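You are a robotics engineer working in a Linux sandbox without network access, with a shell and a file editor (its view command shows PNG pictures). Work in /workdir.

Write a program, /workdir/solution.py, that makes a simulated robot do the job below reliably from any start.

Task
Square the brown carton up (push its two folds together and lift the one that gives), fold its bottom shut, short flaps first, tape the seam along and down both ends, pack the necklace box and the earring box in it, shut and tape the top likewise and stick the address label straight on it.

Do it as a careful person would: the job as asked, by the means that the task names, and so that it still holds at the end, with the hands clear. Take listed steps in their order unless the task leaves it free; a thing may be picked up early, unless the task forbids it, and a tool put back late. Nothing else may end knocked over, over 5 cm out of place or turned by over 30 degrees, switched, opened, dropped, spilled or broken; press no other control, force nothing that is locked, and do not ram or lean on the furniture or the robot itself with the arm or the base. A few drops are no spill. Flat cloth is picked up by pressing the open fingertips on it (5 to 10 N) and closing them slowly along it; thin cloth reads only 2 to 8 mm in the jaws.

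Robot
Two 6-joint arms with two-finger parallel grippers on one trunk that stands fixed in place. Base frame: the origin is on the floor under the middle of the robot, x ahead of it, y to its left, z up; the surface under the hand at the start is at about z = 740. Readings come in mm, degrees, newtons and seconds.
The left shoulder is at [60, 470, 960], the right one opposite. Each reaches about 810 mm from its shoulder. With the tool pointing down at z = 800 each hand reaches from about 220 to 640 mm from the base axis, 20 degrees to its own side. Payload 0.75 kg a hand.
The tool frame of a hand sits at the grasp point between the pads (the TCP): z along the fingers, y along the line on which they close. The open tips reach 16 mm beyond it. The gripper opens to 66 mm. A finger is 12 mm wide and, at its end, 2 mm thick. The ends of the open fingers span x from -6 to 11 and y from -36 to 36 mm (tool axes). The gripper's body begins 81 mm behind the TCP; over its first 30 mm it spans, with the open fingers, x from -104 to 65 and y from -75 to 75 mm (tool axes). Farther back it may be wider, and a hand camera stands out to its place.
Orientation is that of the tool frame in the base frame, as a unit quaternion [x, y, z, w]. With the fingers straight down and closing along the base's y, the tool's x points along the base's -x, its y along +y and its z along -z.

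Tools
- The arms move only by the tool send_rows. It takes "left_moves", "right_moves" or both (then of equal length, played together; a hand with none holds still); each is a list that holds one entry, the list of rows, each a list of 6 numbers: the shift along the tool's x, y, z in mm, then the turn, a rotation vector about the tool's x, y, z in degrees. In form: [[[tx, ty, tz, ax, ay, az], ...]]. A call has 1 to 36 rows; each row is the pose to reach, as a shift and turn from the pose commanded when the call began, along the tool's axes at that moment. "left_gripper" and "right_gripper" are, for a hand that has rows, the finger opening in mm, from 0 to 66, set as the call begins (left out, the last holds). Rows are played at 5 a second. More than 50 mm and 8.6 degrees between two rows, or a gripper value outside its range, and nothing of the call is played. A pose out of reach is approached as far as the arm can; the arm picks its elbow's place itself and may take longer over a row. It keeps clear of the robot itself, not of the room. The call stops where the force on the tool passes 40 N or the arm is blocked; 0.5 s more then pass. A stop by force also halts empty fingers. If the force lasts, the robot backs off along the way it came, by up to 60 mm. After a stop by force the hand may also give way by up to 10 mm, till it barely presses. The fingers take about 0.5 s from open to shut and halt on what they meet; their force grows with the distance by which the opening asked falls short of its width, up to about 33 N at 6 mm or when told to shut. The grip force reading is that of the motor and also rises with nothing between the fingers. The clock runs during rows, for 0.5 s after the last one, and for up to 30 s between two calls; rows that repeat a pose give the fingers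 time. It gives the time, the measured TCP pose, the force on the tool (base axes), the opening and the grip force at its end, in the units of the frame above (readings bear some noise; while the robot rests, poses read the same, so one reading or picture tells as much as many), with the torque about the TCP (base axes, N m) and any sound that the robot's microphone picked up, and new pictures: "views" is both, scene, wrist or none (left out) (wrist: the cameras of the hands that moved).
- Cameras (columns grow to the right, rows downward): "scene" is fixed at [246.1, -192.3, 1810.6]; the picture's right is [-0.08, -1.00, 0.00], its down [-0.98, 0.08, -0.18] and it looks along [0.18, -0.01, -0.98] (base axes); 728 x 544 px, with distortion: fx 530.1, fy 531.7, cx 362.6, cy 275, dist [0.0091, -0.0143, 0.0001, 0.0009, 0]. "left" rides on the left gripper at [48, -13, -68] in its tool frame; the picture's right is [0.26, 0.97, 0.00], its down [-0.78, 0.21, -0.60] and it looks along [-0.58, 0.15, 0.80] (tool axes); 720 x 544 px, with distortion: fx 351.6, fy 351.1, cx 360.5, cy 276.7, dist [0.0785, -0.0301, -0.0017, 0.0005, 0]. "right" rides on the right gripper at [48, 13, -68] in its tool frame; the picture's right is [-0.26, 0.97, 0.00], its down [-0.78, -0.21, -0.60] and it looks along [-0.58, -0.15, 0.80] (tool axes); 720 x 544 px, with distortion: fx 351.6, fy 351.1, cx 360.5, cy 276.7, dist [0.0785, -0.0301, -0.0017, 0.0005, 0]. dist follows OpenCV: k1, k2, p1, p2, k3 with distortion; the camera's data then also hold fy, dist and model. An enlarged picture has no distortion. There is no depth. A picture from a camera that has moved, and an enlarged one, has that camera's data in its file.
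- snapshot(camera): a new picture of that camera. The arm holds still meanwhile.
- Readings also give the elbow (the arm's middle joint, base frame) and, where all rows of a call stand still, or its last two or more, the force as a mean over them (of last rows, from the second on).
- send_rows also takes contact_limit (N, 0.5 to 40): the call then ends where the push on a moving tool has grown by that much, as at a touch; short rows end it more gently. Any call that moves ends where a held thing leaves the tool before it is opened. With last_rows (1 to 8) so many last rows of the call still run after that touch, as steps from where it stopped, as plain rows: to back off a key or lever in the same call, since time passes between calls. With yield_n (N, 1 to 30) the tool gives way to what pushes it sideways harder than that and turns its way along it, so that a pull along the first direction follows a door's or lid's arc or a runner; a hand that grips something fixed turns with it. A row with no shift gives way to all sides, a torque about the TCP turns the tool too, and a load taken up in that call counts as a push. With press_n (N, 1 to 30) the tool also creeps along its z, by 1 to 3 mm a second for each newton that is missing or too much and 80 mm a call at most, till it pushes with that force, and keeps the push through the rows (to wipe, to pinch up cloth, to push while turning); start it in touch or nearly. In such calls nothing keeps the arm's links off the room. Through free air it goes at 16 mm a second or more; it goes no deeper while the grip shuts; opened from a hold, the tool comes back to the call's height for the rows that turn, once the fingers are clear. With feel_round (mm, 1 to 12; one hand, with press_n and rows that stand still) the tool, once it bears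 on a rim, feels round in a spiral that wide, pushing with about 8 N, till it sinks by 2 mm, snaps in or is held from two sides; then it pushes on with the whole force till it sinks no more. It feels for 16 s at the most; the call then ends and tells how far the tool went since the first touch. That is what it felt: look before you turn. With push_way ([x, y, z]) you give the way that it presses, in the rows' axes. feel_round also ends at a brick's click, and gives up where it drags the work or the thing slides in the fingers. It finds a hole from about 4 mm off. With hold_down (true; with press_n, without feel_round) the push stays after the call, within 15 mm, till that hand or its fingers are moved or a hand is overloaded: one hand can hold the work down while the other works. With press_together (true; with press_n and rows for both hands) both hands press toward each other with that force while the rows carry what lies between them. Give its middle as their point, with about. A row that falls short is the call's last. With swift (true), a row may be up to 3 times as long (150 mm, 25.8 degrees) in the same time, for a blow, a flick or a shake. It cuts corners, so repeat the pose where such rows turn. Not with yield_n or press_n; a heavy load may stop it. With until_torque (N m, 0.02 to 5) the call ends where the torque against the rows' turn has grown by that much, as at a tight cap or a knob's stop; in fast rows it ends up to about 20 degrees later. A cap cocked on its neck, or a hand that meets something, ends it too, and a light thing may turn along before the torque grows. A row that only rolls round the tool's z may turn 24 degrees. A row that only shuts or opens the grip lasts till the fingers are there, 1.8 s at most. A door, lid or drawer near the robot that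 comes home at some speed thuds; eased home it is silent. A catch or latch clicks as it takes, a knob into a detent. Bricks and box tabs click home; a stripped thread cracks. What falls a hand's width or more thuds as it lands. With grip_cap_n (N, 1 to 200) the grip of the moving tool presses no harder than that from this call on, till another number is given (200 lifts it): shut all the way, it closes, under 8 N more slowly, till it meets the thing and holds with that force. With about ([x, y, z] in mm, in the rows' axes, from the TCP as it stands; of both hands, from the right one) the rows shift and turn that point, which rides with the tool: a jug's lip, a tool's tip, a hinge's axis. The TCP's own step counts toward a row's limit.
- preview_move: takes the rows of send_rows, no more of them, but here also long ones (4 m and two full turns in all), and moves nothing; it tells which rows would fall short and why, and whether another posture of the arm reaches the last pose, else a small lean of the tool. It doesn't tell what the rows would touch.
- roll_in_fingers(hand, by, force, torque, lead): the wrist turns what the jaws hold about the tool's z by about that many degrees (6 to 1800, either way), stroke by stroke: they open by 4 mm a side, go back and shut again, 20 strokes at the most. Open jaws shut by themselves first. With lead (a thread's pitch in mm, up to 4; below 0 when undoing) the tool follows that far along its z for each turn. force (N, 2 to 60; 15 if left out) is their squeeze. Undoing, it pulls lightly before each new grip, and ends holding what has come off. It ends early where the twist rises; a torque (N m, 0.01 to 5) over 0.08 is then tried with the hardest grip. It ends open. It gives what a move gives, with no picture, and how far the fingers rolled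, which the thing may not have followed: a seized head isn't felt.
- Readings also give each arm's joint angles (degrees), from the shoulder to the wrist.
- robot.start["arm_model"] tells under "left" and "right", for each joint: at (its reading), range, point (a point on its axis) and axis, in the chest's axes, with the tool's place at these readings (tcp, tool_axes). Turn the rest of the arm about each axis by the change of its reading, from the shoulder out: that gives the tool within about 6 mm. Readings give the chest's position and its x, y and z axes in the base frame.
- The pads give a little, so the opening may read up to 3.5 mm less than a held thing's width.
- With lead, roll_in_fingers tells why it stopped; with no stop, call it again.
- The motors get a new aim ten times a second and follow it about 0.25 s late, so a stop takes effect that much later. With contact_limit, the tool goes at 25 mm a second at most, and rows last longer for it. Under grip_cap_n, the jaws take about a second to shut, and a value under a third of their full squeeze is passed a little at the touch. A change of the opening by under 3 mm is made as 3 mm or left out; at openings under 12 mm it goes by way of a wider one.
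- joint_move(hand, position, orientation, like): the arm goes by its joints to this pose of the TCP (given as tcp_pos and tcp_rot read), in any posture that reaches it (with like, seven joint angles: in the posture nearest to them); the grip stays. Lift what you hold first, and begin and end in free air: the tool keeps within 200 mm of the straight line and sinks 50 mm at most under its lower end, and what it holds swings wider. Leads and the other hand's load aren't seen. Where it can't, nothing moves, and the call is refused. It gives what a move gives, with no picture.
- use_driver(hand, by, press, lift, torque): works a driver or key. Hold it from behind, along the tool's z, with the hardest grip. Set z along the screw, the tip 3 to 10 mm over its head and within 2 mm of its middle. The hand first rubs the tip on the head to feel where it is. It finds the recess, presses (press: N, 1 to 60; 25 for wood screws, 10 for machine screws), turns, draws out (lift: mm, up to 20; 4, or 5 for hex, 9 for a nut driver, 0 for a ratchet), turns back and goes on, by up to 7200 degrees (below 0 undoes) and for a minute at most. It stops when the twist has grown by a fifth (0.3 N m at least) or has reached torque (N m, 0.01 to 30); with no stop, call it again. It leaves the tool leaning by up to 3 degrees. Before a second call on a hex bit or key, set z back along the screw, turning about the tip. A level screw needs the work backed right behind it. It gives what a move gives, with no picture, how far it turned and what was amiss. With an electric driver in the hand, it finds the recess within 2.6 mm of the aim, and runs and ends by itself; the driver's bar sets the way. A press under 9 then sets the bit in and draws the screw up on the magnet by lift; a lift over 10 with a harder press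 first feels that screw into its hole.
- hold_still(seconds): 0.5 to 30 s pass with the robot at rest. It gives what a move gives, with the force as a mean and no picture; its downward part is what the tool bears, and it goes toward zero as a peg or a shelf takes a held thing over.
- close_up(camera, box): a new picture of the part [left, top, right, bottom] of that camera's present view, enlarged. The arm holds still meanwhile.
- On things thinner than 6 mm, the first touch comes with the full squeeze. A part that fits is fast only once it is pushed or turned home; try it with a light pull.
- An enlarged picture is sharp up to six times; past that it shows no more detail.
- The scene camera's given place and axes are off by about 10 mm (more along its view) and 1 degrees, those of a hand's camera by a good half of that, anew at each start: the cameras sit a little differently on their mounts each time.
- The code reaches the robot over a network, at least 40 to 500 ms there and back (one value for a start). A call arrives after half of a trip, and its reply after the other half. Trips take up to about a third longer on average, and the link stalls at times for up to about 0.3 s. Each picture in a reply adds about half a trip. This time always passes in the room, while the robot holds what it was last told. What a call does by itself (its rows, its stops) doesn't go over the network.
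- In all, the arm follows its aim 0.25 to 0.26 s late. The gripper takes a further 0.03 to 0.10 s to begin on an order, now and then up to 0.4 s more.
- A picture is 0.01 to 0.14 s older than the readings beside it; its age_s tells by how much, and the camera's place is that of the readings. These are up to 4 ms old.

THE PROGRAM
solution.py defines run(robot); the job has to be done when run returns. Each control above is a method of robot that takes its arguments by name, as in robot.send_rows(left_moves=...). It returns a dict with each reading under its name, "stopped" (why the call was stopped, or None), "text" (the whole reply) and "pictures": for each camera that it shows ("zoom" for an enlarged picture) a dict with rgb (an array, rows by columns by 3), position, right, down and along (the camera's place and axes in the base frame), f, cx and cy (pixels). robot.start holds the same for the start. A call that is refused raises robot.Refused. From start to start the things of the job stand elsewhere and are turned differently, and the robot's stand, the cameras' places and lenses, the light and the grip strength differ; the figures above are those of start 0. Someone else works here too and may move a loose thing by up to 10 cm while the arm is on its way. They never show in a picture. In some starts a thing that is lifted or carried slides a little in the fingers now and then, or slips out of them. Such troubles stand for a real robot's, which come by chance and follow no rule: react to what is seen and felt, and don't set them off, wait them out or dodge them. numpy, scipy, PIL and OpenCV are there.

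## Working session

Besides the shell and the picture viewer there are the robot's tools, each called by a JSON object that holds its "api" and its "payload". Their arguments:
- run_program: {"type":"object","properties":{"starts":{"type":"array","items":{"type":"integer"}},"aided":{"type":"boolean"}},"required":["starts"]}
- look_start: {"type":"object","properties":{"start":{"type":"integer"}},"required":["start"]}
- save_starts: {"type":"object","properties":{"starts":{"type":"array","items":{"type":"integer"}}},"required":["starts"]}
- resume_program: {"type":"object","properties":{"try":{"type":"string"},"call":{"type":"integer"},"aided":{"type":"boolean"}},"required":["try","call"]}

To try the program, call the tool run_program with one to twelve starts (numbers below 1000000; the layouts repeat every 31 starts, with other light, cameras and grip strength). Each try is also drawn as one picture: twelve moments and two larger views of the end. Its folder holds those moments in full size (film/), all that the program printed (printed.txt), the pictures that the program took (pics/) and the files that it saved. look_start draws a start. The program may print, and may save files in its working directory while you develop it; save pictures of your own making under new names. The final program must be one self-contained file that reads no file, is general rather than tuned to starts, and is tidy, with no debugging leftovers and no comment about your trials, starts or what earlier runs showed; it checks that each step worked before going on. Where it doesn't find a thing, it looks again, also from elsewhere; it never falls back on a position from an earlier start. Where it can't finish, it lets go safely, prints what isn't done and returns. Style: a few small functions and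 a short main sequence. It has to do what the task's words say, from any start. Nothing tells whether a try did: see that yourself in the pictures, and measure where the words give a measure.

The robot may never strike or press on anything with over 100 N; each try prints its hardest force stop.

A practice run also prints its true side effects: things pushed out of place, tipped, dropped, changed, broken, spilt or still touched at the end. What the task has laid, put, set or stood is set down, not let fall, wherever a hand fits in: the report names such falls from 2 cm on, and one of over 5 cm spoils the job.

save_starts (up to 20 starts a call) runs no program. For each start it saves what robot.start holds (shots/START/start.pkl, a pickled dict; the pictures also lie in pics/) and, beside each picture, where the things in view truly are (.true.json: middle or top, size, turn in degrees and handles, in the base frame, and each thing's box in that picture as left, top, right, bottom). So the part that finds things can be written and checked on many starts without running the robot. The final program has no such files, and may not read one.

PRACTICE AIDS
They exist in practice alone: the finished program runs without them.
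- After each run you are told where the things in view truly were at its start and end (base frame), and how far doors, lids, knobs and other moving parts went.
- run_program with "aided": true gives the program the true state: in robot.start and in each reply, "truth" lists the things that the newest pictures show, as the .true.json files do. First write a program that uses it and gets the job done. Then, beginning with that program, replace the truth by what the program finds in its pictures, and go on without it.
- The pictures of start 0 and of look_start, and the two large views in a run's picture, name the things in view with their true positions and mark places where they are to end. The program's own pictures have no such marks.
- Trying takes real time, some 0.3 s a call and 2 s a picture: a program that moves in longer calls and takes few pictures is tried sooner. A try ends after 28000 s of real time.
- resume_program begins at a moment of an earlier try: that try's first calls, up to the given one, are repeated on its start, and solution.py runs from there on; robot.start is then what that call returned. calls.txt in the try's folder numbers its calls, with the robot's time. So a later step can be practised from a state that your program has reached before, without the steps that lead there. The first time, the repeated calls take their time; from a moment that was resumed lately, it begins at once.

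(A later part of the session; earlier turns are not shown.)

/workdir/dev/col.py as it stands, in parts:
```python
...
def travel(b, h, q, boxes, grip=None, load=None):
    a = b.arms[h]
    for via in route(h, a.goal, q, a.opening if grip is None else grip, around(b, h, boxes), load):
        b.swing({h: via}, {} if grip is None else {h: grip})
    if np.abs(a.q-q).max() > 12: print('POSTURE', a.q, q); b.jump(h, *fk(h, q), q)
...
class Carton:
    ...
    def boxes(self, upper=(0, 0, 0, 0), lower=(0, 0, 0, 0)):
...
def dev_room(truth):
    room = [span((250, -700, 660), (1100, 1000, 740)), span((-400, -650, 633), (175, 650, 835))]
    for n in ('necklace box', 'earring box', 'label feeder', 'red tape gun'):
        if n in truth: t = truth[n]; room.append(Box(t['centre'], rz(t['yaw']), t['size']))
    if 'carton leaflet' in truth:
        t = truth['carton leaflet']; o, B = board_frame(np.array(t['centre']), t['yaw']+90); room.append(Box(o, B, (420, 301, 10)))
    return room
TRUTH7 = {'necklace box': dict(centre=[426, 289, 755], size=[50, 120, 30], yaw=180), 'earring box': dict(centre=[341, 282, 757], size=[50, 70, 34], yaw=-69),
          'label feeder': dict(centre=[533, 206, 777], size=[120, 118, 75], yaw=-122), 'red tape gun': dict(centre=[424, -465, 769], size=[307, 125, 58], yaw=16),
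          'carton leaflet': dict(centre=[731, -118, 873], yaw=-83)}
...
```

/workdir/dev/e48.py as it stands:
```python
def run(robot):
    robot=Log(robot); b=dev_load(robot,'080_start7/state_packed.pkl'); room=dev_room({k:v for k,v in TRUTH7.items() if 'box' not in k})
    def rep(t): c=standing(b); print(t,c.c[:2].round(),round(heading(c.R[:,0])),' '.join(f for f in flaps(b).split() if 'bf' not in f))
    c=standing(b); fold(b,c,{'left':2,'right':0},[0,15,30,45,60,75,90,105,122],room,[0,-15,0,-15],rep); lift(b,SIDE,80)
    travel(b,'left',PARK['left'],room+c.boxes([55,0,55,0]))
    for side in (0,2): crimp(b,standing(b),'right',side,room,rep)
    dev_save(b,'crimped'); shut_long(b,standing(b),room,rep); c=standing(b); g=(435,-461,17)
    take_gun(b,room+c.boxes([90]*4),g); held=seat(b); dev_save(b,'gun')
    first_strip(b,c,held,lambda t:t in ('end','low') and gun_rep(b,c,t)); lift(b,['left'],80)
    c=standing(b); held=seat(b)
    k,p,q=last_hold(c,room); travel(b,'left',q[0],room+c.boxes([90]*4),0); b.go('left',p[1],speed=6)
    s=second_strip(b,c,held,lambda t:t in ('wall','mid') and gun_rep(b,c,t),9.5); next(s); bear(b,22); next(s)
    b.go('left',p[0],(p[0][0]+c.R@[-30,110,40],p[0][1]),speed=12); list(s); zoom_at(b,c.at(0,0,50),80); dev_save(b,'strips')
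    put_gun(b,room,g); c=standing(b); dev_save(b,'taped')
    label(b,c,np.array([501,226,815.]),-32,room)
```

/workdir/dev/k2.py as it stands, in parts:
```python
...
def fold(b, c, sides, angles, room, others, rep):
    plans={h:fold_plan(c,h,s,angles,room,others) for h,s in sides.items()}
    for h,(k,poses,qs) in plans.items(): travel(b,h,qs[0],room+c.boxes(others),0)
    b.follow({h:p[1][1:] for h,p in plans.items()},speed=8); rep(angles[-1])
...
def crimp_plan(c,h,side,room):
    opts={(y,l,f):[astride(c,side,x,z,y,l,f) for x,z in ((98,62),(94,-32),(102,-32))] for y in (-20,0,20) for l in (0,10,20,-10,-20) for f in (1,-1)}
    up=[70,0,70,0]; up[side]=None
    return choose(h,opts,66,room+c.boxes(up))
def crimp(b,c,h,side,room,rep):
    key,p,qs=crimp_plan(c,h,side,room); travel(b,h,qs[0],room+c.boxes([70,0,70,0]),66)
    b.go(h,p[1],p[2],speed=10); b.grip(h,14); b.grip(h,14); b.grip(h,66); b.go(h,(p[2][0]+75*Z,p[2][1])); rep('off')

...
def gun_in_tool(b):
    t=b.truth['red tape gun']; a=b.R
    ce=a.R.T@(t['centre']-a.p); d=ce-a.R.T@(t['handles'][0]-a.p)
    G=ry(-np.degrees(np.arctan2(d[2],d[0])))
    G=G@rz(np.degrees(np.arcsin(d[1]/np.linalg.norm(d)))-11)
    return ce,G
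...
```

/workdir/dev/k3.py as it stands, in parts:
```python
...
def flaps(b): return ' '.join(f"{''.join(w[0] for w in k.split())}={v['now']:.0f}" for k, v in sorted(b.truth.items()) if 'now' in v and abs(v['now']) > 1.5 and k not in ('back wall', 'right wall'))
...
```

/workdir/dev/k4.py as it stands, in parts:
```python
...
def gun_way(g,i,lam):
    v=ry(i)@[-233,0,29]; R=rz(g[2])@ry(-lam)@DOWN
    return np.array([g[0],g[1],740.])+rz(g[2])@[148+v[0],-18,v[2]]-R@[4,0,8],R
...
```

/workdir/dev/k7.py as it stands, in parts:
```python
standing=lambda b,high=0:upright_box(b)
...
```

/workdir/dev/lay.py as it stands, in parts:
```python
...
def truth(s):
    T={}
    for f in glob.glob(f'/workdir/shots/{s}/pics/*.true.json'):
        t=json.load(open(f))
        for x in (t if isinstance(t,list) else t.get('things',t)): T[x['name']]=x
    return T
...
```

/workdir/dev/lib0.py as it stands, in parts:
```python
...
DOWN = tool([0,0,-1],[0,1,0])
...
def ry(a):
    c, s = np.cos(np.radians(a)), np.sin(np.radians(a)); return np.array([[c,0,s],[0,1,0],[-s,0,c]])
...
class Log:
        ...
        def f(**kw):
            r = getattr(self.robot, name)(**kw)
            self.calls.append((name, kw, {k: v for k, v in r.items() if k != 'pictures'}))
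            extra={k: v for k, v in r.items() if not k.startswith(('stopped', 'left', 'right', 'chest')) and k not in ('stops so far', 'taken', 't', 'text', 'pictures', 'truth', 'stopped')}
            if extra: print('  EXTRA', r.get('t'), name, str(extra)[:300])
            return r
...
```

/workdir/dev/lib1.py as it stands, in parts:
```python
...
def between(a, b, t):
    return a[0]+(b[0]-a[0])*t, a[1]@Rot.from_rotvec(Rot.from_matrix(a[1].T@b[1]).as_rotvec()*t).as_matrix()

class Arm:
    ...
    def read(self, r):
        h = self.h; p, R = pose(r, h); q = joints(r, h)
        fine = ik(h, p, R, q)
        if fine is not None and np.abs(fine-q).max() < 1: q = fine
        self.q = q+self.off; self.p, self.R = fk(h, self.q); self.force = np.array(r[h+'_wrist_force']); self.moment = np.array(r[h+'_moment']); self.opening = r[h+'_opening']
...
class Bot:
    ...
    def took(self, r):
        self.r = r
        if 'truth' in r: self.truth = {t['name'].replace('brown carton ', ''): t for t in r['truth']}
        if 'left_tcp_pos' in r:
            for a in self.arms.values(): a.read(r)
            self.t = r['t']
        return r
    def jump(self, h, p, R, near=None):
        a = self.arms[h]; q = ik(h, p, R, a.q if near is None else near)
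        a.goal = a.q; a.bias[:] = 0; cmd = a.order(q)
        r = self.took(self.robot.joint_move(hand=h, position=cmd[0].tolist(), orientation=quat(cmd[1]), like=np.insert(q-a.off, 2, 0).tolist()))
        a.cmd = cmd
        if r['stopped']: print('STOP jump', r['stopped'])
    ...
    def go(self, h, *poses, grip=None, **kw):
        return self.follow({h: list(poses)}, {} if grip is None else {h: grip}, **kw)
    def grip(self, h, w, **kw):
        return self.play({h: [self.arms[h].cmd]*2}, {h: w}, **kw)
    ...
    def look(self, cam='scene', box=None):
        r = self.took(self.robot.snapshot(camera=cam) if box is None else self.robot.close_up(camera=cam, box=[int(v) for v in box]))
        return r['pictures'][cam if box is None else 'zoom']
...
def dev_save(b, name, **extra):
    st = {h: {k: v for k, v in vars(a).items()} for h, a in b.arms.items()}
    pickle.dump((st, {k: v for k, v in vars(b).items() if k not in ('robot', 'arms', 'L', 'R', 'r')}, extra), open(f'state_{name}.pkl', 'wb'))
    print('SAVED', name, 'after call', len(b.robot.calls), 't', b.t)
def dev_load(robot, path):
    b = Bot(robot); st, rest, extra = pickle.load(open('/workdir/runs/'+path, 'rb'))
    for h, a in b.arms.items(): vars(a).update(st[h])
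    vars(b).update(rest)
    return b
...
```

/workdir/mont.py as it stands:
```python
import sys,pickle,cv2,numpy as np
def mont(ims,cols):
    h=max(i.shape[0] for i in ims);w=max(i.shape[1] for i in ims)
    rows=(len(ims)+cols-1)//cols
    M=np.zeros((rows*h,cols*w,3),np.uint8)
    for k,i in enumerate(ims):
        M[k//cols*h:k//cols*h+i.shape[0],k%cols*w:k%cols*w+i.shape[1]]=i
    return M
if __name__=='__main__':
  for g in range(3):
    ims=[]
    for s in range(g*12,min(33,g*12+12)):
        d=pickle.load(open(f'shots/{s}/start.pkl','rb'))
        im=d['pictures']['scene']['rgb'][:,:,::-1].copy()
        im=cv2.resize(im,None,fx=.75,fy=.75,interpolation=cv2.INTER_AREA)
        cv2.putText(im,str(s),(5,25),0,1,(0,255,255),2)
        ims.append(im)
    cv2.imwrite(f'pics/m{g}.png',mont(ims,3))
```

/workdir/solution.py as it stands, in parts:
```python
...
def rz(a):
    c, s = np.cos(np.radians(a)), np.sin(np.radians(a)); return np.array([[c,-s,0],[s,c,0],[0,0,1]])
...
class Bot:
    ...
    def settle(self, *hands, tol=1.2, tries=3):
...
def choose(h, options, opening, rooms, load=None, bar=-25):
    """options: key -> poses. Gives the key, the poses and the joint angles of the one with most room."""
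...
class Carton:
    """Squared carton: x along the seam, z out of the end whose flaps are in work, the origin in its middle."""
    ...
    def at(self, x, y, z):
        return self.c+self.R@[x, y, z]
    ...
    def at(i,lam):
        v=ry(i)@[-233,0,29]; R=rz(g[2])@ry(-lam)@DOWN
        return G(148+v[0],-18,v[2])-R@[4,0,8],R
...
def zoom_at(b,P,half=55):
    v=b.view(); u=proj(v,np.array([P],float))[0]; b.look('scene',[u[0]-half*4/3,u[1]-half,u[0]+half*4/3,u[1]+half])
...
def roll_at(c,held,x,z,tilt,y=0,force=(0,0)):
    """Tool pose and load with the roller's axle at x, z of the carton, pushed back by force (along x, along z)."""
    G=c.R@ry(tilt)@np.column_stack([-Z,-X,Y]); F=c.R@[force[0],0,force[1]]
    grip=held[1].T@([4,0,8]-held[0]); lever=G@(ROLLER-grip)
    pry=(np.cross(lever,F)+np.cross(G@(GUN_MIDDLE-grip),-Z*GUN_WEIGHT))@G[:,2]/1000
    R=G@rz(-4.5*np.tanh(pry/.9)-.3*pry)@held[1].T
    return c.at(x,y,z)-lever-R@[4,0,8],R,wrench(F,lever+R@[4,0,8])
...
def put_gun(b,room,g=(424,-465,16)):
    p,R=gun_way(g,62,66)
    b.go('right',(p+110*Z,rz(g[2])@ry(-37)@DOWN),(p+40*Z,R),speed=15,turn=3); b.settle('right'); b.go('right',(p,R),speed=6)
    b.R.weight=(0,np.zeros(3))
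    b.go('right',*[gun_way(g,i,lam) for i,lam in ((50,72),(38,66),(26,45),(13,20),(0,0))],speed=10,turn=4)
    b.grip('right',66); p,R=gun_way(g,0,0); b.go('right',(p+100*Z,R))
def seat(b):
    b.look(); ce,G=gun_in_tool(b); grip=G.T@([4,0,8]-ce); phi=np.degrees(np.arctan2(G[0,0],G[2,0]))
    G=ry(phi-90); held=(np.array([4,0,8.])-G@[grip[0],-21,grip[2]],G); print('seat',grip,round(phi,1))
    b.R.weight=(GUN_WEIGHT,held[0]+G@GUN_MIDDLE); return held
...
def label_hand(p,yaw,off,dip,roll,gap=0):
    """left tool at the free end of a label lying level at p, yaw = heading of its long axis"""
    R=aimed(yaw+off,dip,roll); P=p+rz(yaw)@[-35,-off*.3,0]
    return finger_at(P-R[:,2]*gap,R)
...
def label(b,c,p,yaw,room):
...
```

```bash
cd /workdir && head -14 runs/081*/printed.txt | cut -c1-170; cut -c1-150 runs/081*/calls.txt | sed -n 353,385p
```

```text
   choose left [-20  55  90] score 7 [  52.   14.  110.   24.   25. -127.] [  54.   39.   78.    8.   44. -111.]
   choose right [  0  55 180] score 9 [23. 54. 40. 33. 97. 74.] [35. 50. 59. 21. 75. 79.]
122 [425. -47.] -49 btf=-16 ftf=-15 ltf=110 lw=88 rtf=118
   choose right [20 10 -1] score 13 [39. 41. 55.  0. 74. -2.] [39. 46. 64.  0. 60. -3.]
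off [434. -57.] -50 btf=-16 ftf=-15 ltf=57 rtf=80
   choose right [-20  10   1] score 11 [58. 49. 40. -3. 82. 18.] [58. 53. 50. -3. 67. 19.]
STOP 825.6 stopped in row 2 (right hand): the held thing left the tool; the comma []
STOP jump stopped (right hand): the held thing left the tool; the commanded pose is now the measured one
off [430. -55.] -51 btf=-16 ftf=-15 ltf=89 rtf=80
SAVED crimped after call 28 t 829.7
   choose left [-70 -30  38   0] score 12 [ 43.  23.  98.  67.  32. -89.] [  46.   31.  101.   87.   27. -111.]
   choose left [ 40  35 180] score 9 [29. 54. 52. 58. 67. 87.] [41. 50. 61. 49. 54. 95.]
   choose right [-20  35  90] score 9 [ 66.   9. 132.  83. -37.  40.] [ 57.  26. 107. 107. -27.  10.]
STOP 849.1 stopped in row 17 (right hand): the force on the tool passed its limit []
353 770.6 s snapshot
354 777.9 s send_rows
355 780.2 s send_rows
356 785.3 s send_rows
357 790.3 s send_rows
358 790.5 s snapshot
359 792.8 s send_rows
360 794.4 s send_rows
361 800.8 s send_rows
362 801.0 s snapshot
363 802.6 s send_rows
364 806.8 s send_rows
365 809.8 s send_rows
366 811.2 s send_rows
367 812.3 s send_rows
368 813.9 s send_rows
369 815.5 s send_rows
370 815.8 s snapshot
371 816.2 s snapshot
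372 817.9 s send_rows
373 820.1 s send_rows
374 823.1 s send_rows
375 824.4 s send_rows
376 825.6 s send_rows
377 826.4 s joint_move
378 828.0 s send_rows
379 829.7 s send_rows
380 829.9 s snapshot
381 830.3 s snapshot
382 837.4 s send_rows
383 843.5 s send_rows
384 844.8 s send_rows
385 849.1 s send_rows
```

View /workdir/runs/081_start7/film.png

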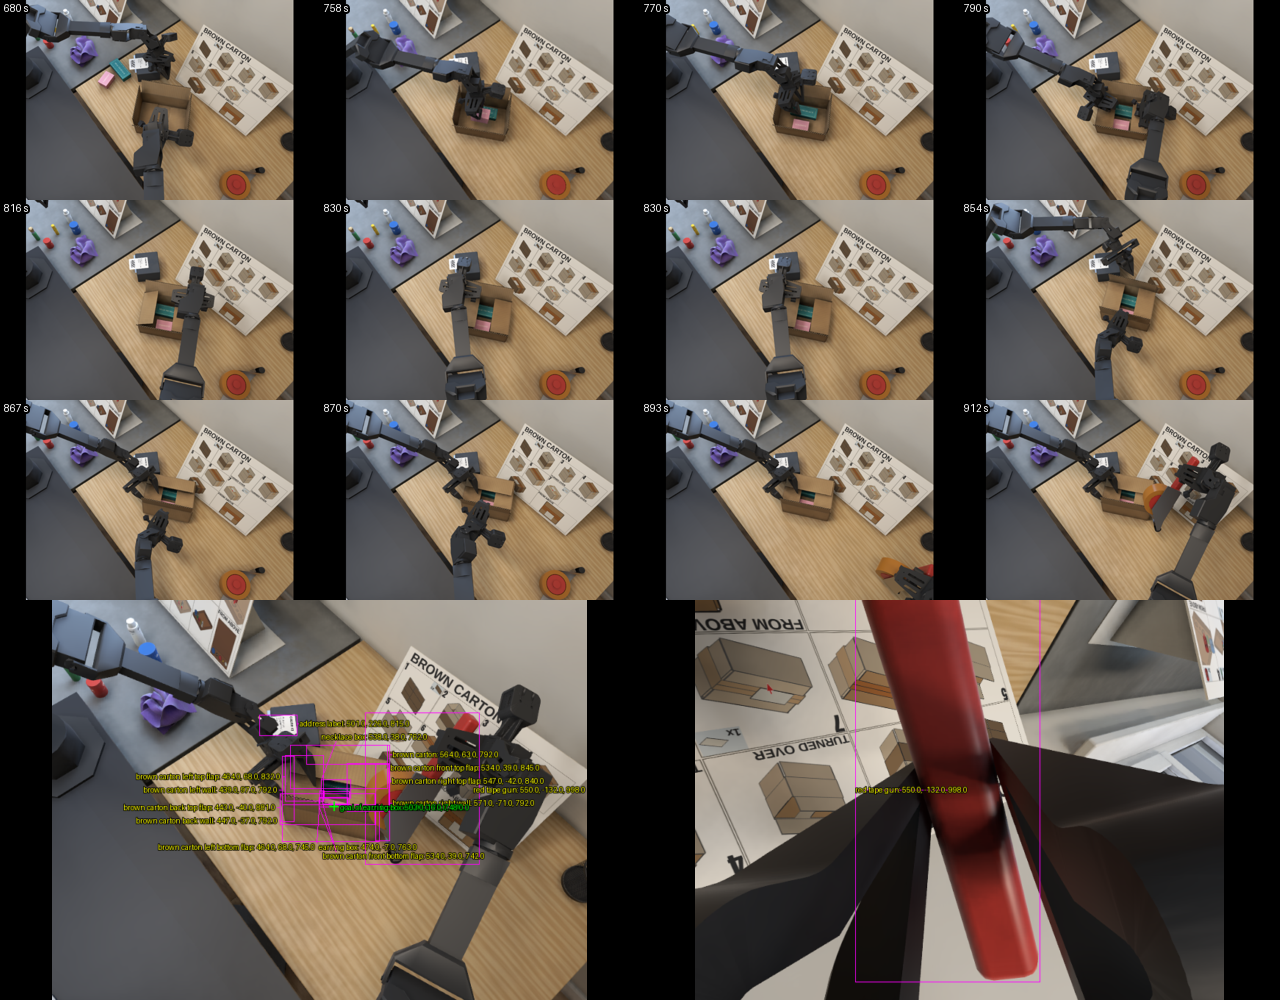

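```bash
cd /workdir
cat >> dev/lib1.py <<'E'
def dev_sync(robot, path):
    b = dev_load(robot, path); b.took(robot.start)
    if 'left_tcp_pos' not in robot.start: b.took(robot.hold_still(seconds=.5))
    for h, a in b.arms.items(): b.jump(h, a.p, a.R)
    return b
E
cat > dev/e49.py <<'E'
def run(robot):
    robot=Log(robot); b=dev_sync(robot,'080_start7/state_packed.pkl'); room=dev_room({k:v for k,v in TRUTH7.items() if 'box' not in k})
    def rep(t):
        c=standing(b); n=b.truth.get('necklace box'); print(t,c.c[:2].round(),' '.join(f for f in flaps(b).split() if f[:3] in('rtf','ltf')),b.R.opening,n and (c.R.T@(n['centre']-c.c)).round())
    h='right'
    for wait,w in ((0,14),(25,14),(0,5)):
        c=standing(b); key,p,qs=crimp_plan(c,h,0,room); travel(b,h,qs[0],room+c.boxes([70,0,70,0]),66)
        b.go(h,p[1],p[2],speed=10); rep('in'); b.grip(h,w); b.grip(h,w); rep('shut')
        if wait: b.took(robot.hold_still(seconds=wait)); rep('held')
        b.grip(h,66); b.go(h,(p[2][0]+75*Z,p[2][1])); rep('off')
E
./mk k1 k2 k3 k4 k6 k7 e49
```

```text
(no output)
```

{"api": "resume_program", "payload": {"try": "081_start7", "call": 369, "aided": true}}

```text
start 7: the program ran to its end; ended at 879 s after 34 calls; force stops 0; side effects: none; picture: runs/082_start7/film.png
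truly, at the start (base frame, mm): brown carton middle [415.0, -60.0, 742.0], turned -89.0 degrees; necklace box middle [366.0, 119.0, 755.0], turned -120.0 degrees; brown carton inside top [371.0, -61.0, 818.0], turned -89.0 degrees; earring box middle [341.0, 282.0, 757.0], turned -69.0 degrees; address label middle [501.0, 226.0, 815.0], turned -122.0 degrees; label feeder middle [533.0, 206.0, 777.0], turned -122.0 degrees; brown carton left bottom flap middle [330.0, -32.0, 748.0], turned to 0.0 degrees (shut 90.0, open 0.0); brown carton front bottom flap middle [327.0, -62.0, 742.0], turned to 0.0 degrees (shut 90.0, open 0.0); brown carton left wall middle [415.0, -30.0, 748.0], turned to 2.0 degrees (shut 90.0, open 0.0); brown carton back bottom flap middle [330.0, -212.0, 751.0], turned to 0.0 degrees (shut 90.0, open 0.0); brown carton back wall middle [419.0, -210.0, 751.0], turned to 178.0 degrees (shut 90.0, open 0.0); brown carton left top flap middle [500.0, -28.0, 748.0], turned to 0.0 degrees (shut 90.0, open 0.0); brown carton front top flap middle [504.0, -58.0, 742.0], turned to 0.0 degrees (shut 90.0, open 0.0); brown carton back top flap middle [508.0, -208.0, 751.0], turned to 0.0 degrees (shut 90.0, open 0.0); duster middle [336.0, 502.0, 760.0], its own corners [[322.0, 521.0, 741.0], [285.0, 430.0, 746.0], [390.0, 440.0, 741.0], [392.0, 612.0, 741.0]], 18% lying open
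truly, at the end (base frame, mm): brown carton middle [518.0, -38.0, 792.0], turned -54.0 degrees; necklace box middle [497.0, -79.0, 762.0], turned -146.0 degrees; brown carton inside top [456.0, -83.0, 748.0], turned -54.0 degrees; earring box middle [426.0, -107.0, 762.0], turned 38.0 degrees; address label middle [501.0, 226.0, 815.0], turned -122.0 degrees; brown carton right top flap middle [497.0, -142.0, 841.0], turned to 87.4 degrees (shut 90.0, open 0.0); brown carton front top flap middle [526.0, -32.0, 880.0], turned to -15.4 degrees (shut 90.0, open 0.0); brown carton right wall middle [521.0, -172.0, 792.0], turned to 87.5 degrees (shut 90.0, open 0.0); brown carton back top flap middle [389.0, -140.0, 880.0], turned to -16.1 degrees (shut 90.0, open 0.0); brown carton right bottom flap middle [497.0, -142.0, 745.0], turned to 89.7 degrees (shut 90.0, open 0.0); brown carton left top flap middle [414.0, -25.0, 860.0], turned to 56.5 degrees (shut 90.0, open 0.0); brown carton back wall middle [398.0, -134.0, 792.0], turned to 92.5 degrees (shut 90.0, open 0.0); brown carton front bottom flap middle [487.0, -60.0, 742.0], turned to 90.0 degrees (shut 90.0, open 0.0); brown carton back bottom flap middle [428.0, -111.0, 742.0], turned to 90.0 degrees (shut 90.0, open 0.0); carton leaflet middle [731.0, -118.0, 873.0], turned -83.0 degrees; brown carton left bottom flap middle [418.0, -30.0, 745.0], turned to 89.7 degrees (shut 90.0, open 0.0)
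truly, parts that move: brown carton left bottom flap turns from 90 (shut) to 0 (open) degrees: 0 at the start, 0 to 89.9 on the way, 89.7 at the end; brown carton front bottom flap turns from 90 (shut) to 0 (open) degrees: 0 at the start, 0 to 90.2 on the way, 90 at the end; brown carton left wall turns from 90 (shut) to 0 (open) degrees: 2 at the start, 2 to 87.5 on the way, 87.5 at the end; brown carton back bottom flap turns from 90 (shut) to 0 (open) degrees: 0 at the start, 0 to 90.2 on the way, 90 at the end; brown carton back wall turns from 90 (shut) to 0 (open) degrees: 178 at the start, 92.5 to 178 on the way, 92.5 at the end; brown carton left top flap turns from 90 (shut) to 0 (open) degrees: 0 at the start, 0 to 110.4 on the way, 56.5 at the end; brown carton front top flap turns from 90 (shut) to 0 (open) degrees: 0 at the start, -15.4 to 0 on the way, -15.4 at the end; brown carton back top flap turns from 90 (shut) to 0 (open) degrees: 0 at the start, -16.1 to 0 on the way, -16.1 at the end
   choose right [20 10 -1] score 13 [38. 41. 55.  0. 74. -2.] [37. 46. 64.  1. 60. -3.]
in [435. -57.] ltf=57 rtf=126 66.0 [  5.  34. -32.]
shut [440. -62.] ltf=57 rtf=144 23.0 [ 10.  35. -32.]
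off [443. -66.] ltf=57 rtf=84 65.5 [  9.  35. -32.]
   choose right [20 10 -1] score 13 [36. 40. 56.  0. 73. -2.] [36. 46. 65.  0. 60. -2.]
in [443. -67.] ltf=57 rtf=128 65.8 [ 10.  35. -32.]
shut [449. -73.] ltf=57 rtf=144 23.7 [ 13.  36. -32.]
held [449. -73.] ltf=57 rtf=144 23.5 [ 14.  35. -32.]
off [450. -76.] ltf=57 rtf=87 66.0 [ 15.  36. -32.]
   choose right [20 10 -1] score 13 [35. 40. 57.  0. 73. -2.] [35. 45. 66.  0. 59. -3.]
in [451. -77.] ltf=57 rtf=127 66.0 [ 14.  35. -32.]
shut [456. -83.] ltf=57 rtf=144 23.5 [ 17.  35. -32.]
off [458. -86.] ltf=56 rtf=87 66.0 [ 17.  36. -32.]
```

```bash
cd /workdir
python3 - <<'E'
s=open('dev/k2.py').read()
s=s.replace("b.grip(h,14); b.grip(h,14); b.grip(h,66)","b.grip(h,14); b.took(b.robot.hold_still(seconds=12)); b.grip(h,66)")
open('dev/k2.py','w').write(s)
s=open('dev/e48.py').read()
s=s.replace("dev_load","dev_sync")
i=s.index("    c=standing(b); fold("); j=s.index("    dev_save(b,'crimped')")
s=s[:i]+"    crimp(b,standing(b),'right',2,room,rep)\n"+s[j:]
open('dev/e50.py','w').write(s)
E
./mk k1 k2 k3 k4 k6 k7 e50
```

```text
(no output)
```

{"api": "resume_program", "payload": {"try": "082_start7", "call": 403, "aided": true}}

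```text
start 7: the program crashed; ended at 1040 s after 67 calls; force stops 0; side effects: carton front top is still touched; tape gun is still touched; picture: runs/083_start7/film.png
truly, at the start (base frame, mm): brown carton middle [415.0, -60.0, 742.0], turned -89.0 degrees; necklace box middle [366.0, 119.0, 755.0], turned -120.0 degrees; brown carton inside top [371.0, -61.0, 818.0], turned -89.0 degrees; earring box middle [341.0, 282.0, 757.0], turned -69.0 degrees; address label middle [501.0, 226.0, 815.0], turned -122.0 degrees; label feeder middle [533.0, 206.0, 777.0], turned -122.0 degrees; brown carton left bottom flap middle [330.0, -32.0, 748.0], turned to 0.0 degrees (shut 90.0, open 0.0); brown carton front bottom flap middle [327.0, -62.0, 742.0], turned to 0.0 degrees (shut 90.0, open 0.0); brown carton left wall middle [415.0, -30.0, 748.0], turned to 2.0 degrees (shut 90.0, open 0.0); brown carton back bottom flap middle [330.0, -212.0, 751.0], turned to 0.0 degrees (shut 90.0, open 0.0); brown carton back wall middle [419.0, -210.0, 751.0], turned to 178.0 degrees (shut 90.0, open 0.0); brown carton left top flap middle [500.0, -28.0, 748.0], turned to 0.0 degrees (shut 90.0, open 0.0); brown carton front top flap middle [504.0, -58.0, 742.0], turned to 0.0 degrees (shut 90.0, open 0.0); brown carton back top flap middle [508.0, -208.0, 751.0], turned to 0.0 degrees (shut 90.0, open 0.0); duster middle [336.0, 502.0, 760.0], its own corners [[322.0, 521.0, 741.0], [285.0, 430.0, 746.0], [390.0, 440.0, 741.0], [392.0, 612.0, 741.0]], 18% lying open
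truly, at the end (base frame, mm): brown carton middle [517.0, -34.0, 792.0], turned -54.0 degrees; address label middle [501.0, 226.0, 815.0], turned -122.0 degrees; brown carton left top flap middle [418.0, -25.0, 836.0], turned to 95.1 degrees (shut 90.0, open 0.0); brown carton front top flap middle [486.0, -57.0, 843.0], turned to 90.4 degrees (shut 90.0, open 0.0); brown carton left wall middle [395.0, 5.0, 792.0], turned to 87.5 degrees (shut 90.0, open 0.0); brown carton back top flap middle [427.0, -107.0, 843.0], turned to 90.3 degrees (shut 90.0, open 0.0); red tape gun middle [355.0, 63.0, 985.0], turned 104.0 degrees; brown carton right top flap middle [496.0, -138.0, 839.0], turned to 90.6 degrees (shut 90.0, open 0.0); brown carton back wall middle [396.0, -129.0, 792.0], turned to 92.5 degrees (shut 90.0, open 0.0); brown carton right wall middle [519.0, -169.0, 792.0], turned to 87.5 degrees (shut 90.0, open 0.0); label feeder middle [533.0, 206.0, 777.0], turned -122.0 degrees; carton leaflet middle [731.0, -118.0, 873.0], turned -83.0 degrees
truly, parts that move: brown carton left bottom flap turns from 90 (shut) to 0 (open) degrees: 0 at the start, 0 to 89.9 on the way, 89.7 at the end; brown carton front bottom flap turns from 90 (shut) to 0 (open) degrees: 0 at the start, 0 to 90.1 on the way, 90 at the end; brown carton left wall turns from 90 (shut) to 0 (open) degrees: 2 at the start, 2 to 87.5 on the way, 87.5 at the end; brown carton back bottom flap turns from 90 (shut) to 0 (open) degrees: 0 at the start, 0 to 90 on the way, 90 at the end; brown carton back wall turns from 90 (shut) to 0 (open) degrees: 178 at the start, 92.5 to 178 on the way, 92.5 at the end; brown carton left top flap turns from 90 (shut) to 0 (open) degrees: 0 at the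 start, 0 to 157.8 on the way, 95.1 at the end; brown carton front top flap turns from 90 (shut) to 0 (open) degrees: 0 at the start, -15.4 to 90.4 on the way, 90.4 at the end; brown carton back top flap turns from 90 (shut) to 0 (open) degrees: 0 at the start, -16.1 to 90.4 on the way, 90.3 at the end
oose left [-70 -30  38   0] score 13 [ 43.  31.  84.  60.  38. -83.] [ 44.  38.  88.  74.  32. -99.]
   choose left [ 55  35 -90] score -15 [32. 58. 42. 55. 58. 11.] [44. 55. 51. 43. 48. 21.]
   choose right [-20  35  90] score 9 [ 63.   8. 133.  83. -38.  41.] [ 54.  25. 109. 106. -27.  11.]
folded [457. -83.] -54 btf=85 ftf=79 ltf=95 lw=88 rtf=90
   choose left [-70 -30  38   0] score 13 [ 42.  31.  85.  60.  37. -83.] [ 44.  38.  89.  75.  32. -99.]
on [458. -82.] -54 btf=85 ftf=75 ltf=95 lw=88 rtf=90
bear [458. -82.] -54 btf=90 ftf=88 ltf=95 lw=88 rtf=90
alone [458. -82.] -54 btf=90 ftf=89 ltf=95 lw=88 rtf=90
seat [-80.2 -22.2  -4.9] 37.2
SAVED gun after call 40 t 970.8
  EXTRA 983.2 send_rows {'heard': 'rip'}
  EXTRA 988.0 send_rows {'heard': 'rip, rip'}
end roller [102.  -1.  63.] tilt 27 phi 37 dq [ 0.2 -0.2  0.2 -0.1  0.5  1.1] o 21.9 box [0. 0.] -54 M 0.3 Le [-2. -2. -1.]
  EXTRA 996.8 send_rows {'heard': 'rip'}
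  EXTRA 1000.1 send_rows {'heard': 'rip, rip, snap, rip'}
low roller [120.  -5.  -3.] tilt 48 phi 37 dq [-0.1  0.1 -0.1  0.5  1.7  0.5] o 23.7 box [-1. -1.] -54 M -1.4 Le [-2. -2. -1.]
  EXTRA 1008.5 send_rows {'heard': 'snap'}
seat [-83.9 -22.1  -4.8] 35.9
   choose left [-50  35 -65  45   0] score 8 [ 38.  61.  33.  45.  81. -87.] [ 38.  62.  36.  46.  78. -90.]
  EXTRA 1033.7 send_rows {'heard': 'rip'}
wall roller [-120.    4.    1.] tilt 1 phi 34 dq [ 0.5  0.1 -0.4 -0.2  0.6  0.3] o 23.0 box [0. 0.] -54 M 2.1 Le [-1.  1. -2.]
  EXTRA 1037.1 send_rows {'heard': 'rip'}
Traceback (most recent call last):
  File "solution.py", line 855, in run
    b.go('left',p[0],(p[0][0]+c.R@[-30,110,40],p[0][1]),speed=12); list(s); zoom_at(b,c.at(0,0,50),80); dev_save(b,'strips')
    ~~~~^^^^^^^^^^^^^^^^^^^^^^^^^^^^^^^^^^^^^^^^^^^^^^^^^^^^^^^^^
  File "solution.py", line 209, in go
    return self.follow({h: list(poses)}, {} if grip is None else {h: grip}, **kw)
           ~~~~~~~~~~~^^^^^^^^^^^^^^^^^^^^^^^^^^^^^^^^^^^^^^^^^^^^^^^^^^^^^^^^^^^
  File "solution.py", line 191, in follow
    if q is None or (q < LO).any() or (q > HI).any(): raise RuntimeError(f'{h} cannot reach {p} {q}')
                                                      ^^^^^^^^^^^^^^^^^^^^^^^^^^^^^^^^^^^^^^^^^^^^^^^
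RuntimeError: left cannot reach [511.9  51.3 921.2] None
```

```bash
cd /workdir && cat > dev/e51.py <<'E'
def run(robot):
    robot=Log(robot); b=dev_sync(robot,'083_start7/state_gun.pkl'); room=dev_room({k:v for k,v in TRUTH7.items() if 'box' not in k}); g=(435,-461,17)
    a=b.L; p,R=a.aim; b.go('left',(p-R[:,2]*40,R),(p-R[:,2]*90+[0,20,10],R),speed=10)
    c=standing(b); held=seat(b); G=lambda *a,**k:roll_at(c,held,*a,**k)
    b.go('right',G(-135,85,8),G(-88,85,10),speed=10); b.settle('right')
    b.go('right',G(-88,66,10),G(-88,66,10,force=(0,10)),speed=6)
    b.go('right',G(30,66,15,force=(0,10)),speed=5)
    b.go('right',G(30,68,15),G(40,100,15),G(130,100,0,-230),speed=12,turn=3)
    zoom_at(b,c.at(0,0,50),80); dev_save(b,'strips')
    put_gun(b,room,g); c=standing(b); dev_save(b,'taped'); print(c.c,b.truth.get('red tape gun'))
    label(b,c,np.array([501,226,815.]),-32,room)
E
./mk k1 k2 k3 k4 k6 k7 e51; cat > /tmp/t.py <<'E'
exec(open('/workdir/solution.py').read()); exec(open('/workdir/dev/tools.py').read())
c=Carton((457,-82,794),rz(-54)); room=dev_room({k:v for k,v in TRUTH7.items() if 'box' not in k})
for off in (-45,-30):
  for roll in (90,-90):
    choose('left',{0:[label_hand(c.at(0,38,54)+Z*dz,-54,off,24,roll) for dz in (70,35,15,4)]},0,room+c.boxes([90]*4))
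E
python3 /tmp/t.py
```

```text
   choose left 0 score 3 [  34.   47.   66. -105.  -59.  -13.] [  34.   53.   67. -101.  -58.  -22.]
   choose left 0 score 4 [ 33.  48.  63.  74.  60. -12.] [ 33.  55.  64.  78.  58. -20.]
   choose left 0 score 4 [ 38.  38.  82. -93. -41. -19.] [ 38.  46.  82. -84. -42. -31.]
   choose left 0 score 4 [ 37.  40.  80.  86.  42. -18.] [ 37.  47.  81.  95.  42. -30.]
```

{"api": "resume_program", "payload": {"try": "083_start7", "call": 470, "aided": true}}

```text
start 7: the program ran to its end; ended at 1152 s after 66 calls; force stops 0; side effects: post label is still touched; picture: runs/084_start7/film.png
truly, at the start (base frame, mm): brown carton middle [415.0, -60.0, 742.0], turned -89.0 degrees; necklace box middle [366.0, 119.0, 755.0], turned -120.0 degrees; brown carton inside top [371.0, -61.0, 818.0], turned -89.0 degrees; earring box middle [341.0, 282.0, 757.0], turned -69.0 degrees; address label middle [501.0, 226.0, 815.0], turned -122.0 degrees; label feeder middle [533.0, 206.0, 777.0], turned -122.0 degrees; brown carton left bottom flap middle [330.0, -32.0, 748.0], turned to 0.0 degrees (shut 90.0, open 0.0); brown carton front bottom flap middle [327.0, -62.0, 742.0], turned to 0.0 degrees (shut 90.0, open 0.0); brown carton left wall middle [415.0, -30.0, 748.0], turned to 2.0 degrees (shut 90.0, open 0.0); brown carton back bottom flap middle [330.0, -212.0, 751.0], turned to 0.0 degrees (shut 90.0, open 0.0); brown carton back wall middle [419.0, -210.0, 751.0], turned to 178.0 degrees (shut 90.0, open 0.0); brown carton left top flap middle [500.0, -28.0, 748.0], turned to 0.0 degrees (shut 90.0, open 0.0); brown carton front top flap middle [504.0, -58.0, 742.0], turned to 0.0 degrees (shut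 90.0, open 0.0); brown carton back top flap middle [508.0, -208.0, 751.0], turned to 0.0 degrees (shut 90.0, open 0.0); duster middle [336.0, 502.0, 760.0], its own corners [[322.0, 521.0, 741.0], [285.0, 430.0, 746.0], [390.0, 440.0, 741.0], [392.0, 612.0, 741.0]], 18% lying open
truly, at the end (base frame, mm): brown carton middle [513.0, -34.0, 792.0], turned -53.0 degrees; address label middle [492.0, -56.0, 854.0], turned -147.0 degrees; brown carton front top flap middle [482.0, -57.0, 843.0], turned to 90.4 degrees (shut 90.0, open 0.0); brown carton left top flap middle [413.0, -27.0, 836.0], turned to 95.1 degrees (shut 90.0, open 0.0); brown carton left wall middle [389.0, 2.0, 792.0], turned to 87.5 degrees (shut 90.0, open 0.0); brown carton back top flap middle [425.0, -109.0, 843.0], turned to 90.3 degrees (shut 90.0, open 0.0); brown carton right top flap middle [494.0, -138.0, 839.0], turned to 90.4 degrees (shut 90.0, open 0.0); brown carton back wall middle [394.0, -132.0, 792.0], turned to 92.5 degrees (shut 90.0, open 0.0); brown carton right wall middle [518.0, -168.0, 792.0], turned to 87.5 degrees (shut 90.0, open 0.0); label feeder middle [533.0, 206.0, 777.0], turned -122.0 degrees; carton leaflet middle [731.0, -118.0, 873.0], turned -83.0 degrees; red tape gun middle [221.0, -216.0, 769.0], turned -84.0 degrees; pen pot middle [795.0, -480.0, 789.0], turned 110.0 degrees
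truly, parts that move: brown carton left bottom flap turns from 90 (shut) to 0 (open) degrees: 0 at the start, 0 to 89.7 on the way, 89.7 at the end; brown carton front bottom flap turns from 90 (shut) to 0 (open) degrees: 0 at the start, 0 to 90 on the way, 90 at the end; brown carton left wall turns from 90 (shut) to 0 (open) degrees: 2 at the start, 2 to 87.5 on the way, 87.5 at the end; brown carton back bottom flap turns from 90 (shut) to 0 (open) degrees: 0 at the start, 0 to 90 on the way, 90 at the end; brown carton back wall turns from 90 (shut) to 0 (open) degrees: 178 at the start, 92.5 to 178 on the way, 92.5 at the end; brown carton left top flap turns from 90 (shut) to 0 (open) degrees: 0 at the start, 0 to 157.8 on the way, 95.1 at the end; brown carton front top flap turns from 90 (shut) to 0 (open) degrees: 0 at the start, -15.4 to 90.4 on the way, 90.4 at the end; brown carton back top flap turns from 90 (shut) to 0 (open) degrees: 0 at the start, -16.1 to 90.4 on the way, 90.3 at the end
seat [-98.  -19.5  -3.4] 37.1
  EXTRA 1054.6 send_rows {'heard': 'rip'}
  EXTRA 1061.0 send_rows {'heard': 'rip, rip, rip, rip'}
  EXTRA 1067.7 send_rows {'heard': 'snap'}
  EXTRA None close_up {'3.40 times; it has an f, cx and cy of its own': ''}
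SAVED strips after call 14 t 1067.7
  EXTRA 1070.9 send_rows {'heard': 'thud'}
STOP 1070.9 stopped in row 6 (right hand): the held thing left the tool; the comma []
SAVED taped after call 24 t 1093.3
[457.9 -80.8 794. ] {'name': 'red tape gun', 'centre': [221.0, -216.0, 769.0], 'size': [307.0, 125.0, 58.0], 'yaw': -84.0, 'tilt': 0, 'foot_top_z': [740.0, 798.0], 'handles': [[193.0, -125.0, 769.0]]}
   choose left [-30 -90] score 25 [ -0.  35. 129. -67. -68. 105.] [  4.  26. 128. -67. -63. 115.]
at ([501.0, 226.0, 815.0], -122.0, 0, [814.0, 816.0]) in tool [-5. -8. 49.] 29.9 e [ 1. -1.  1.]
grip ([501.0, 225.0, 821.0], -124.0, 6, [815.0, 827.0]) in tool [ -4. -11.  49.] 0.2 e [ 1. -0.  4.]
peel ([500.0, 225.0, 827.0], -124.0, 14, [815.0, 839.0]) in tool [-4. -4. 50.] 0.2 e [ 1. -1.  1.]
up ([494.0, 236.0, 868.0], -125.0, 22, [850.0, 887.0]) in tool [-3.  2. 50.] 0.2 e [1. 0. 1.]
  EXTRA None close_up {'5.45 times; it has an f, cx and cy of its own': ''}
SAVED label after call 46 t 1124.2
   choose left 0 score 4 [ 37.  40.  80.  86.  42. -18.] [ 37.  47.  81.  95.  42. -30.]
to [488.7 -58.4 848. ] -54.0
down ([490.0, -52.0, 869.0], -147.0, 29, [844.0, 894.0]) in tool [-8.  3. 49.] 0.2 e [-1.  0.  2.]
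down ([493.0, -55.0, 859.0], -146.0, 17, [844.0, 874.0]) in tool [-10.  -8.  48.] 0.2 e [1. 0. 1.]
down ([492.0, -56.0, 854.0], -146.0, 10, [844.0, 864.0]) in tool [ -9. -14.  46.] 0.2 e [0. 0. 1.]
  EXTRA None close_up {'5.44 times; it has an f, cx and cy of its own': ''}
SAVED laid after call 66 t 1149.9
```

```bash
cd /workdir && ls runs/084*/pics/*.png | wc -l; ls runs/084*/pics/*.png | xargs -n1 basename | tr '\n' ' '; ./show 084 2,3,4,-7,-3,-1 3 0.7
```

```text
19
545_scene.png 546_scene.png 554_scene.png 555_zoom.png 565_scene.png 577_scene.png 578_left.png 580_scene.png 582_scene.png 584_scene.png 585_left.png 586_scene.png 587_zoom.png 594_scene.png 599_scene.png 604_scene.png 605_left.png 606_scene.png 607_zoom.png 6 pictures
```

View /workdir/pics/a.png

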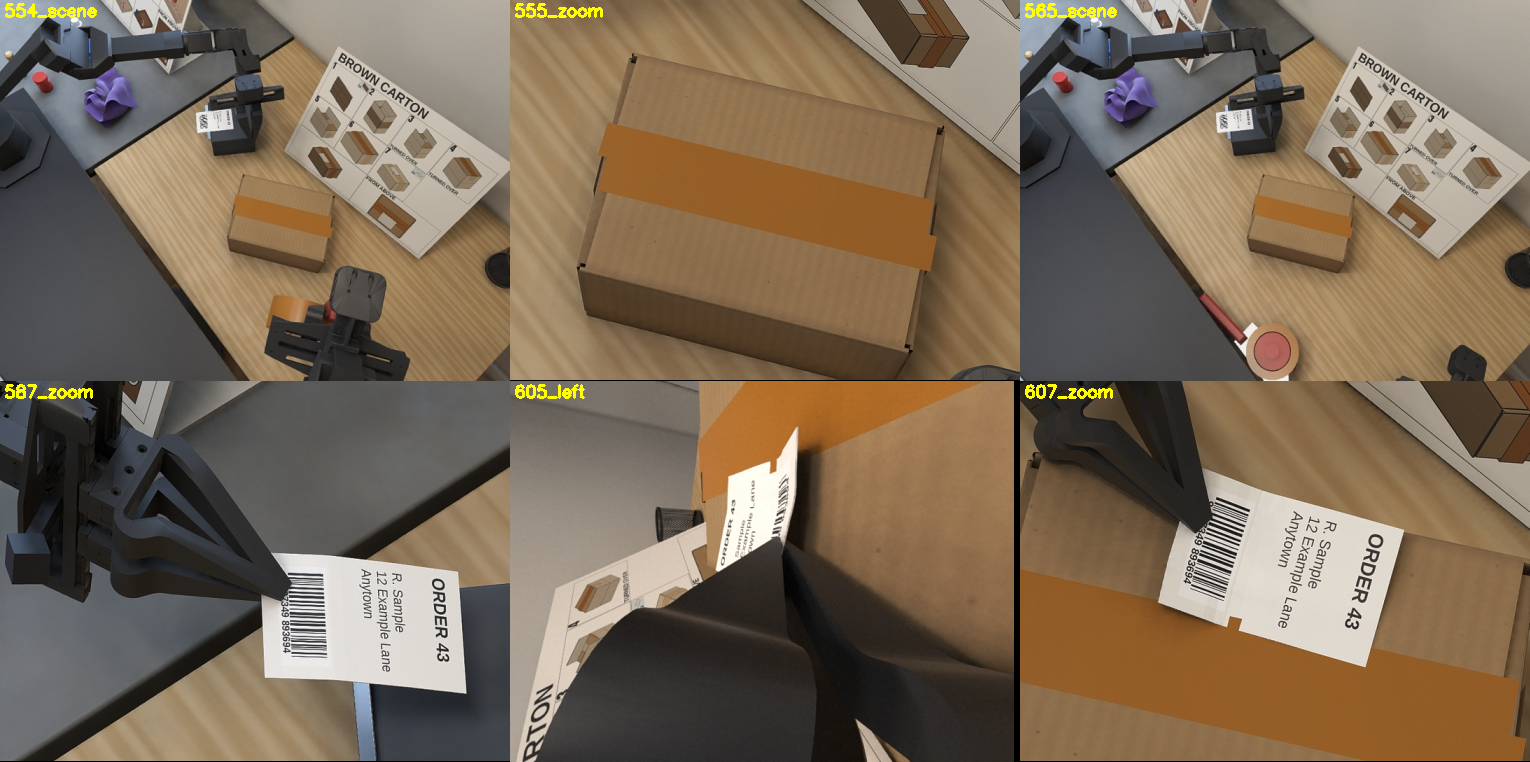

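```bash
cd /workdir
grep -n STOP runs/072*/printed.txt | cut -c1-150; cat > dev/e52.py <<'E'
def run(robot):
    robot=Log(robot); b=dev_load(robot,'084_start7/state_strips.pkl'); g=(435,-461,17); a=b.R
    def rep(t):
        b.look(); k=b.truth.get('red tape gun')
        if not k: print(t,'unseen'); return
        ce,G=gun_in_tool(b); print(t,(G.T@([4,0,8]-ce)).round(),round(np.degrees(np.arctan2(G[0,0],G[2,0]))),a.opening,b.r.get('right_grip_force'),a.p.round())
    rep(0); b.took(robot.hold_still(seconds=15)); rep('15s')
    p,R=gun_way(g,62,66); start=a.aim; end=(p+110*Z,rz(g[2])@ry(-37)@DOWN)
    for k in range(1,9):
        ok=b.go('right',between(start,end,k/8),speed=15,turn=3); rep(k)
        if not ok: break
E
./mk k1 k2 k3 k4 k6 k7 e52
```

```text
17:STOP 514.4 stopped in row 13 (right hand): the held thing left the tool; the comm []
```

{"api": "resume_program", "payload": {"try": "084_start7", "call": 484, "aided": true}}

```text
start 7: the program ran to its end; ended at 1099 s after 19 calls; force stops 0; side effects: tape gun is still touched; picture: runs/085_start7/film.png
truly, at the start (base frame, mm): brown carton middle [415.0, -60.0, 742.0], turned -89.0 degrees; necklace box middle [366.0, 119.0, 755.0], turned -120.0 degrees; brown carton inside top [371.0, -61.0, 818.0], turned -89.0 degrees; earring box middle [341.0, 282.0, 757.0], turned -69.0 degrees; address label middle [501.0, 226.0, 815.0], turned -122.0 degrees; label feeder middle [533.0, 206.0, 777.0], turned -122.0 degrees; brown carton left bottom flap middle [330.0, -32.0, 748.0], turned to 0.0 degrees (shut 90.0, open 0.0); brown carton front bottom flap middle [327.0, -62.0, 742.0], turned to 0.0 degrees (shut 90.0, open 0.0); brown carton left wall middle [415.0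, -30.0, 748.0], turned to 2.0 degrees (shut 90.0, open 0.0); brown carton back bottom flap middle [330.0, -212.0, 751.0], turned to 0.0 degrees (shut 90.0, open 0.0); brown carton back wall middle [419.0, -210.0, 751.0], turned to 178.0 degrees (shut 90.0, open 0.0); brown carton left top flap middle [500.0, -28.0, 748.0], turned to 0.0 degrees (shut 90.0, open 0.0); brown carton front top flap middle [504.0, -58.0, 742.0], turned to 0.0 degrees (shut 90.0, open 0.0); brown carton back top flap middle [508.0, -208.0, 751.0], turned to 0.0 degrees (shut 90.0, open 0.0); duster middle [336.0, 502.0, 760.0], its own corners [[322.0, 521.0, 741.0], [285.0, 430.0, 746.0], [390.0, 440.0, 741.0], [392.0, 612.0, 741.0]], 18% lying open
truly, at the end (base frame, mm): brown carton middle [518.0, -33.0, 792.0], turned -54.0 degrees; address label middle [501.0, 226.0, 815.0], turned -122.0 degrees; red tape gun middle [496.0, -440.0, 973.0], turned -27.0 degrees; brown carton front top flap middle [487.0, -55.0, 843.0], turned to 90.4 degrees (shut 90.0, open 0.0); brown carton left top flap middle [418.0, -24.0, 836.0], turned to 95.1 degrees (shut 90.0, open 0.0); brown carton left wall middle [394.0, 6.0, 792.0], turned to 87.5 degrees (shut 90.0, open 0.0); brown carton back top flap middle [428.0, -106.0, 843.0], turned to 90.3 degrees (shut 90.0, open 0.0); label feeder middle [533.0, 206.0, 777.0], turned -122.0 degrees; brown carton right top flap middle [497.0, -137.0, 839.0], turned to 90.8 degrees (shut 90.0, open 0.0); brown carton back wall middle [397.0, -128.0, 792.0], turned to 92.5 degrees (shut 90.0, open 0.0); brown carton right wall middle [520.0, -167.0, 792.0], turned to 87.5 degrees (shut 90.0, open 0.0); carton leaflet middle [731.0, -118.0, 873.0], turned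 -83.0 degrees; pen pot middle [795.0, -480.0, 789.0], turned 110.0 degrees
truly, parts that move: brown carton left bottom flap turns from 90 (shut) to 0 (open) degrees: 0 at the start, 0 to 0 on the way, 0 at the end; brown carton front bottom flap turns from 90 (shut) to 0 (open) degrees: 0 at the start, 0 to 0 on the way, 0 at the end; brown carton left wall turns from 90 (shut) to 0 (open) degrees: 2 at the start, 2 to 87.5 on the way, 87.5 at the end; brown carton back bottom flap turns from 90 (shut) to 0 (open) degrees: 0 at the start, 0 to 0 on the way, 0 at the end; brown carton back wall turns from 90 (shut) to 0 (open) degrees: 178 at the start, 92.5 to 178 on the way, 92.5 at the end; brown carton left top flap turns from 90 (shut) to 0 (open) degrees: 0 at the start, 0 to 95.1 on the way, 95.1 at the end; brown carton front top flap turns from 90 (shut) to 0 (open) degrees: 0 at the start, 0 to 90.4 on the way, 90.4 at the end; brown carton back top flap turns from 90 (shut) to 0 (open) degrees: 0 at the start, 0 to 90.3 on the way, 90.3 at the end
0 [-98. -21.  -2.] 37 21.9 None [ 329. -304. 1142.]
15s [-97. -22.  -3.] 37 21.9 None [ 327. -305. 1141.]
1 [-97. -21.  -3.] 36 21.9 None [ 348. -322. 1132.]
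2 [-97. -21.  -2.] 36 21.9 None [ 370. -342. 1124.]
3 [-96. -22.  -2.] 36 21.9 None [ 391. -361. 1118.]
4 [-96. -23.  -3.] 36 21.9 None [ 412. -382. 1109.]
5 [-96. -22.  -3.] 36 21.9 None [ 435. -403. 1103.]
6 [-95. -22.  -2.] 37 21.9 None [ 455. -421. 1095.]
7 [-95. -22.  -3.] 37 21.9 None [ 476. -441. 1085.]
8 [-95. -23.  -2.] 36 21.9 None [ 497. -461. 1077.]
```

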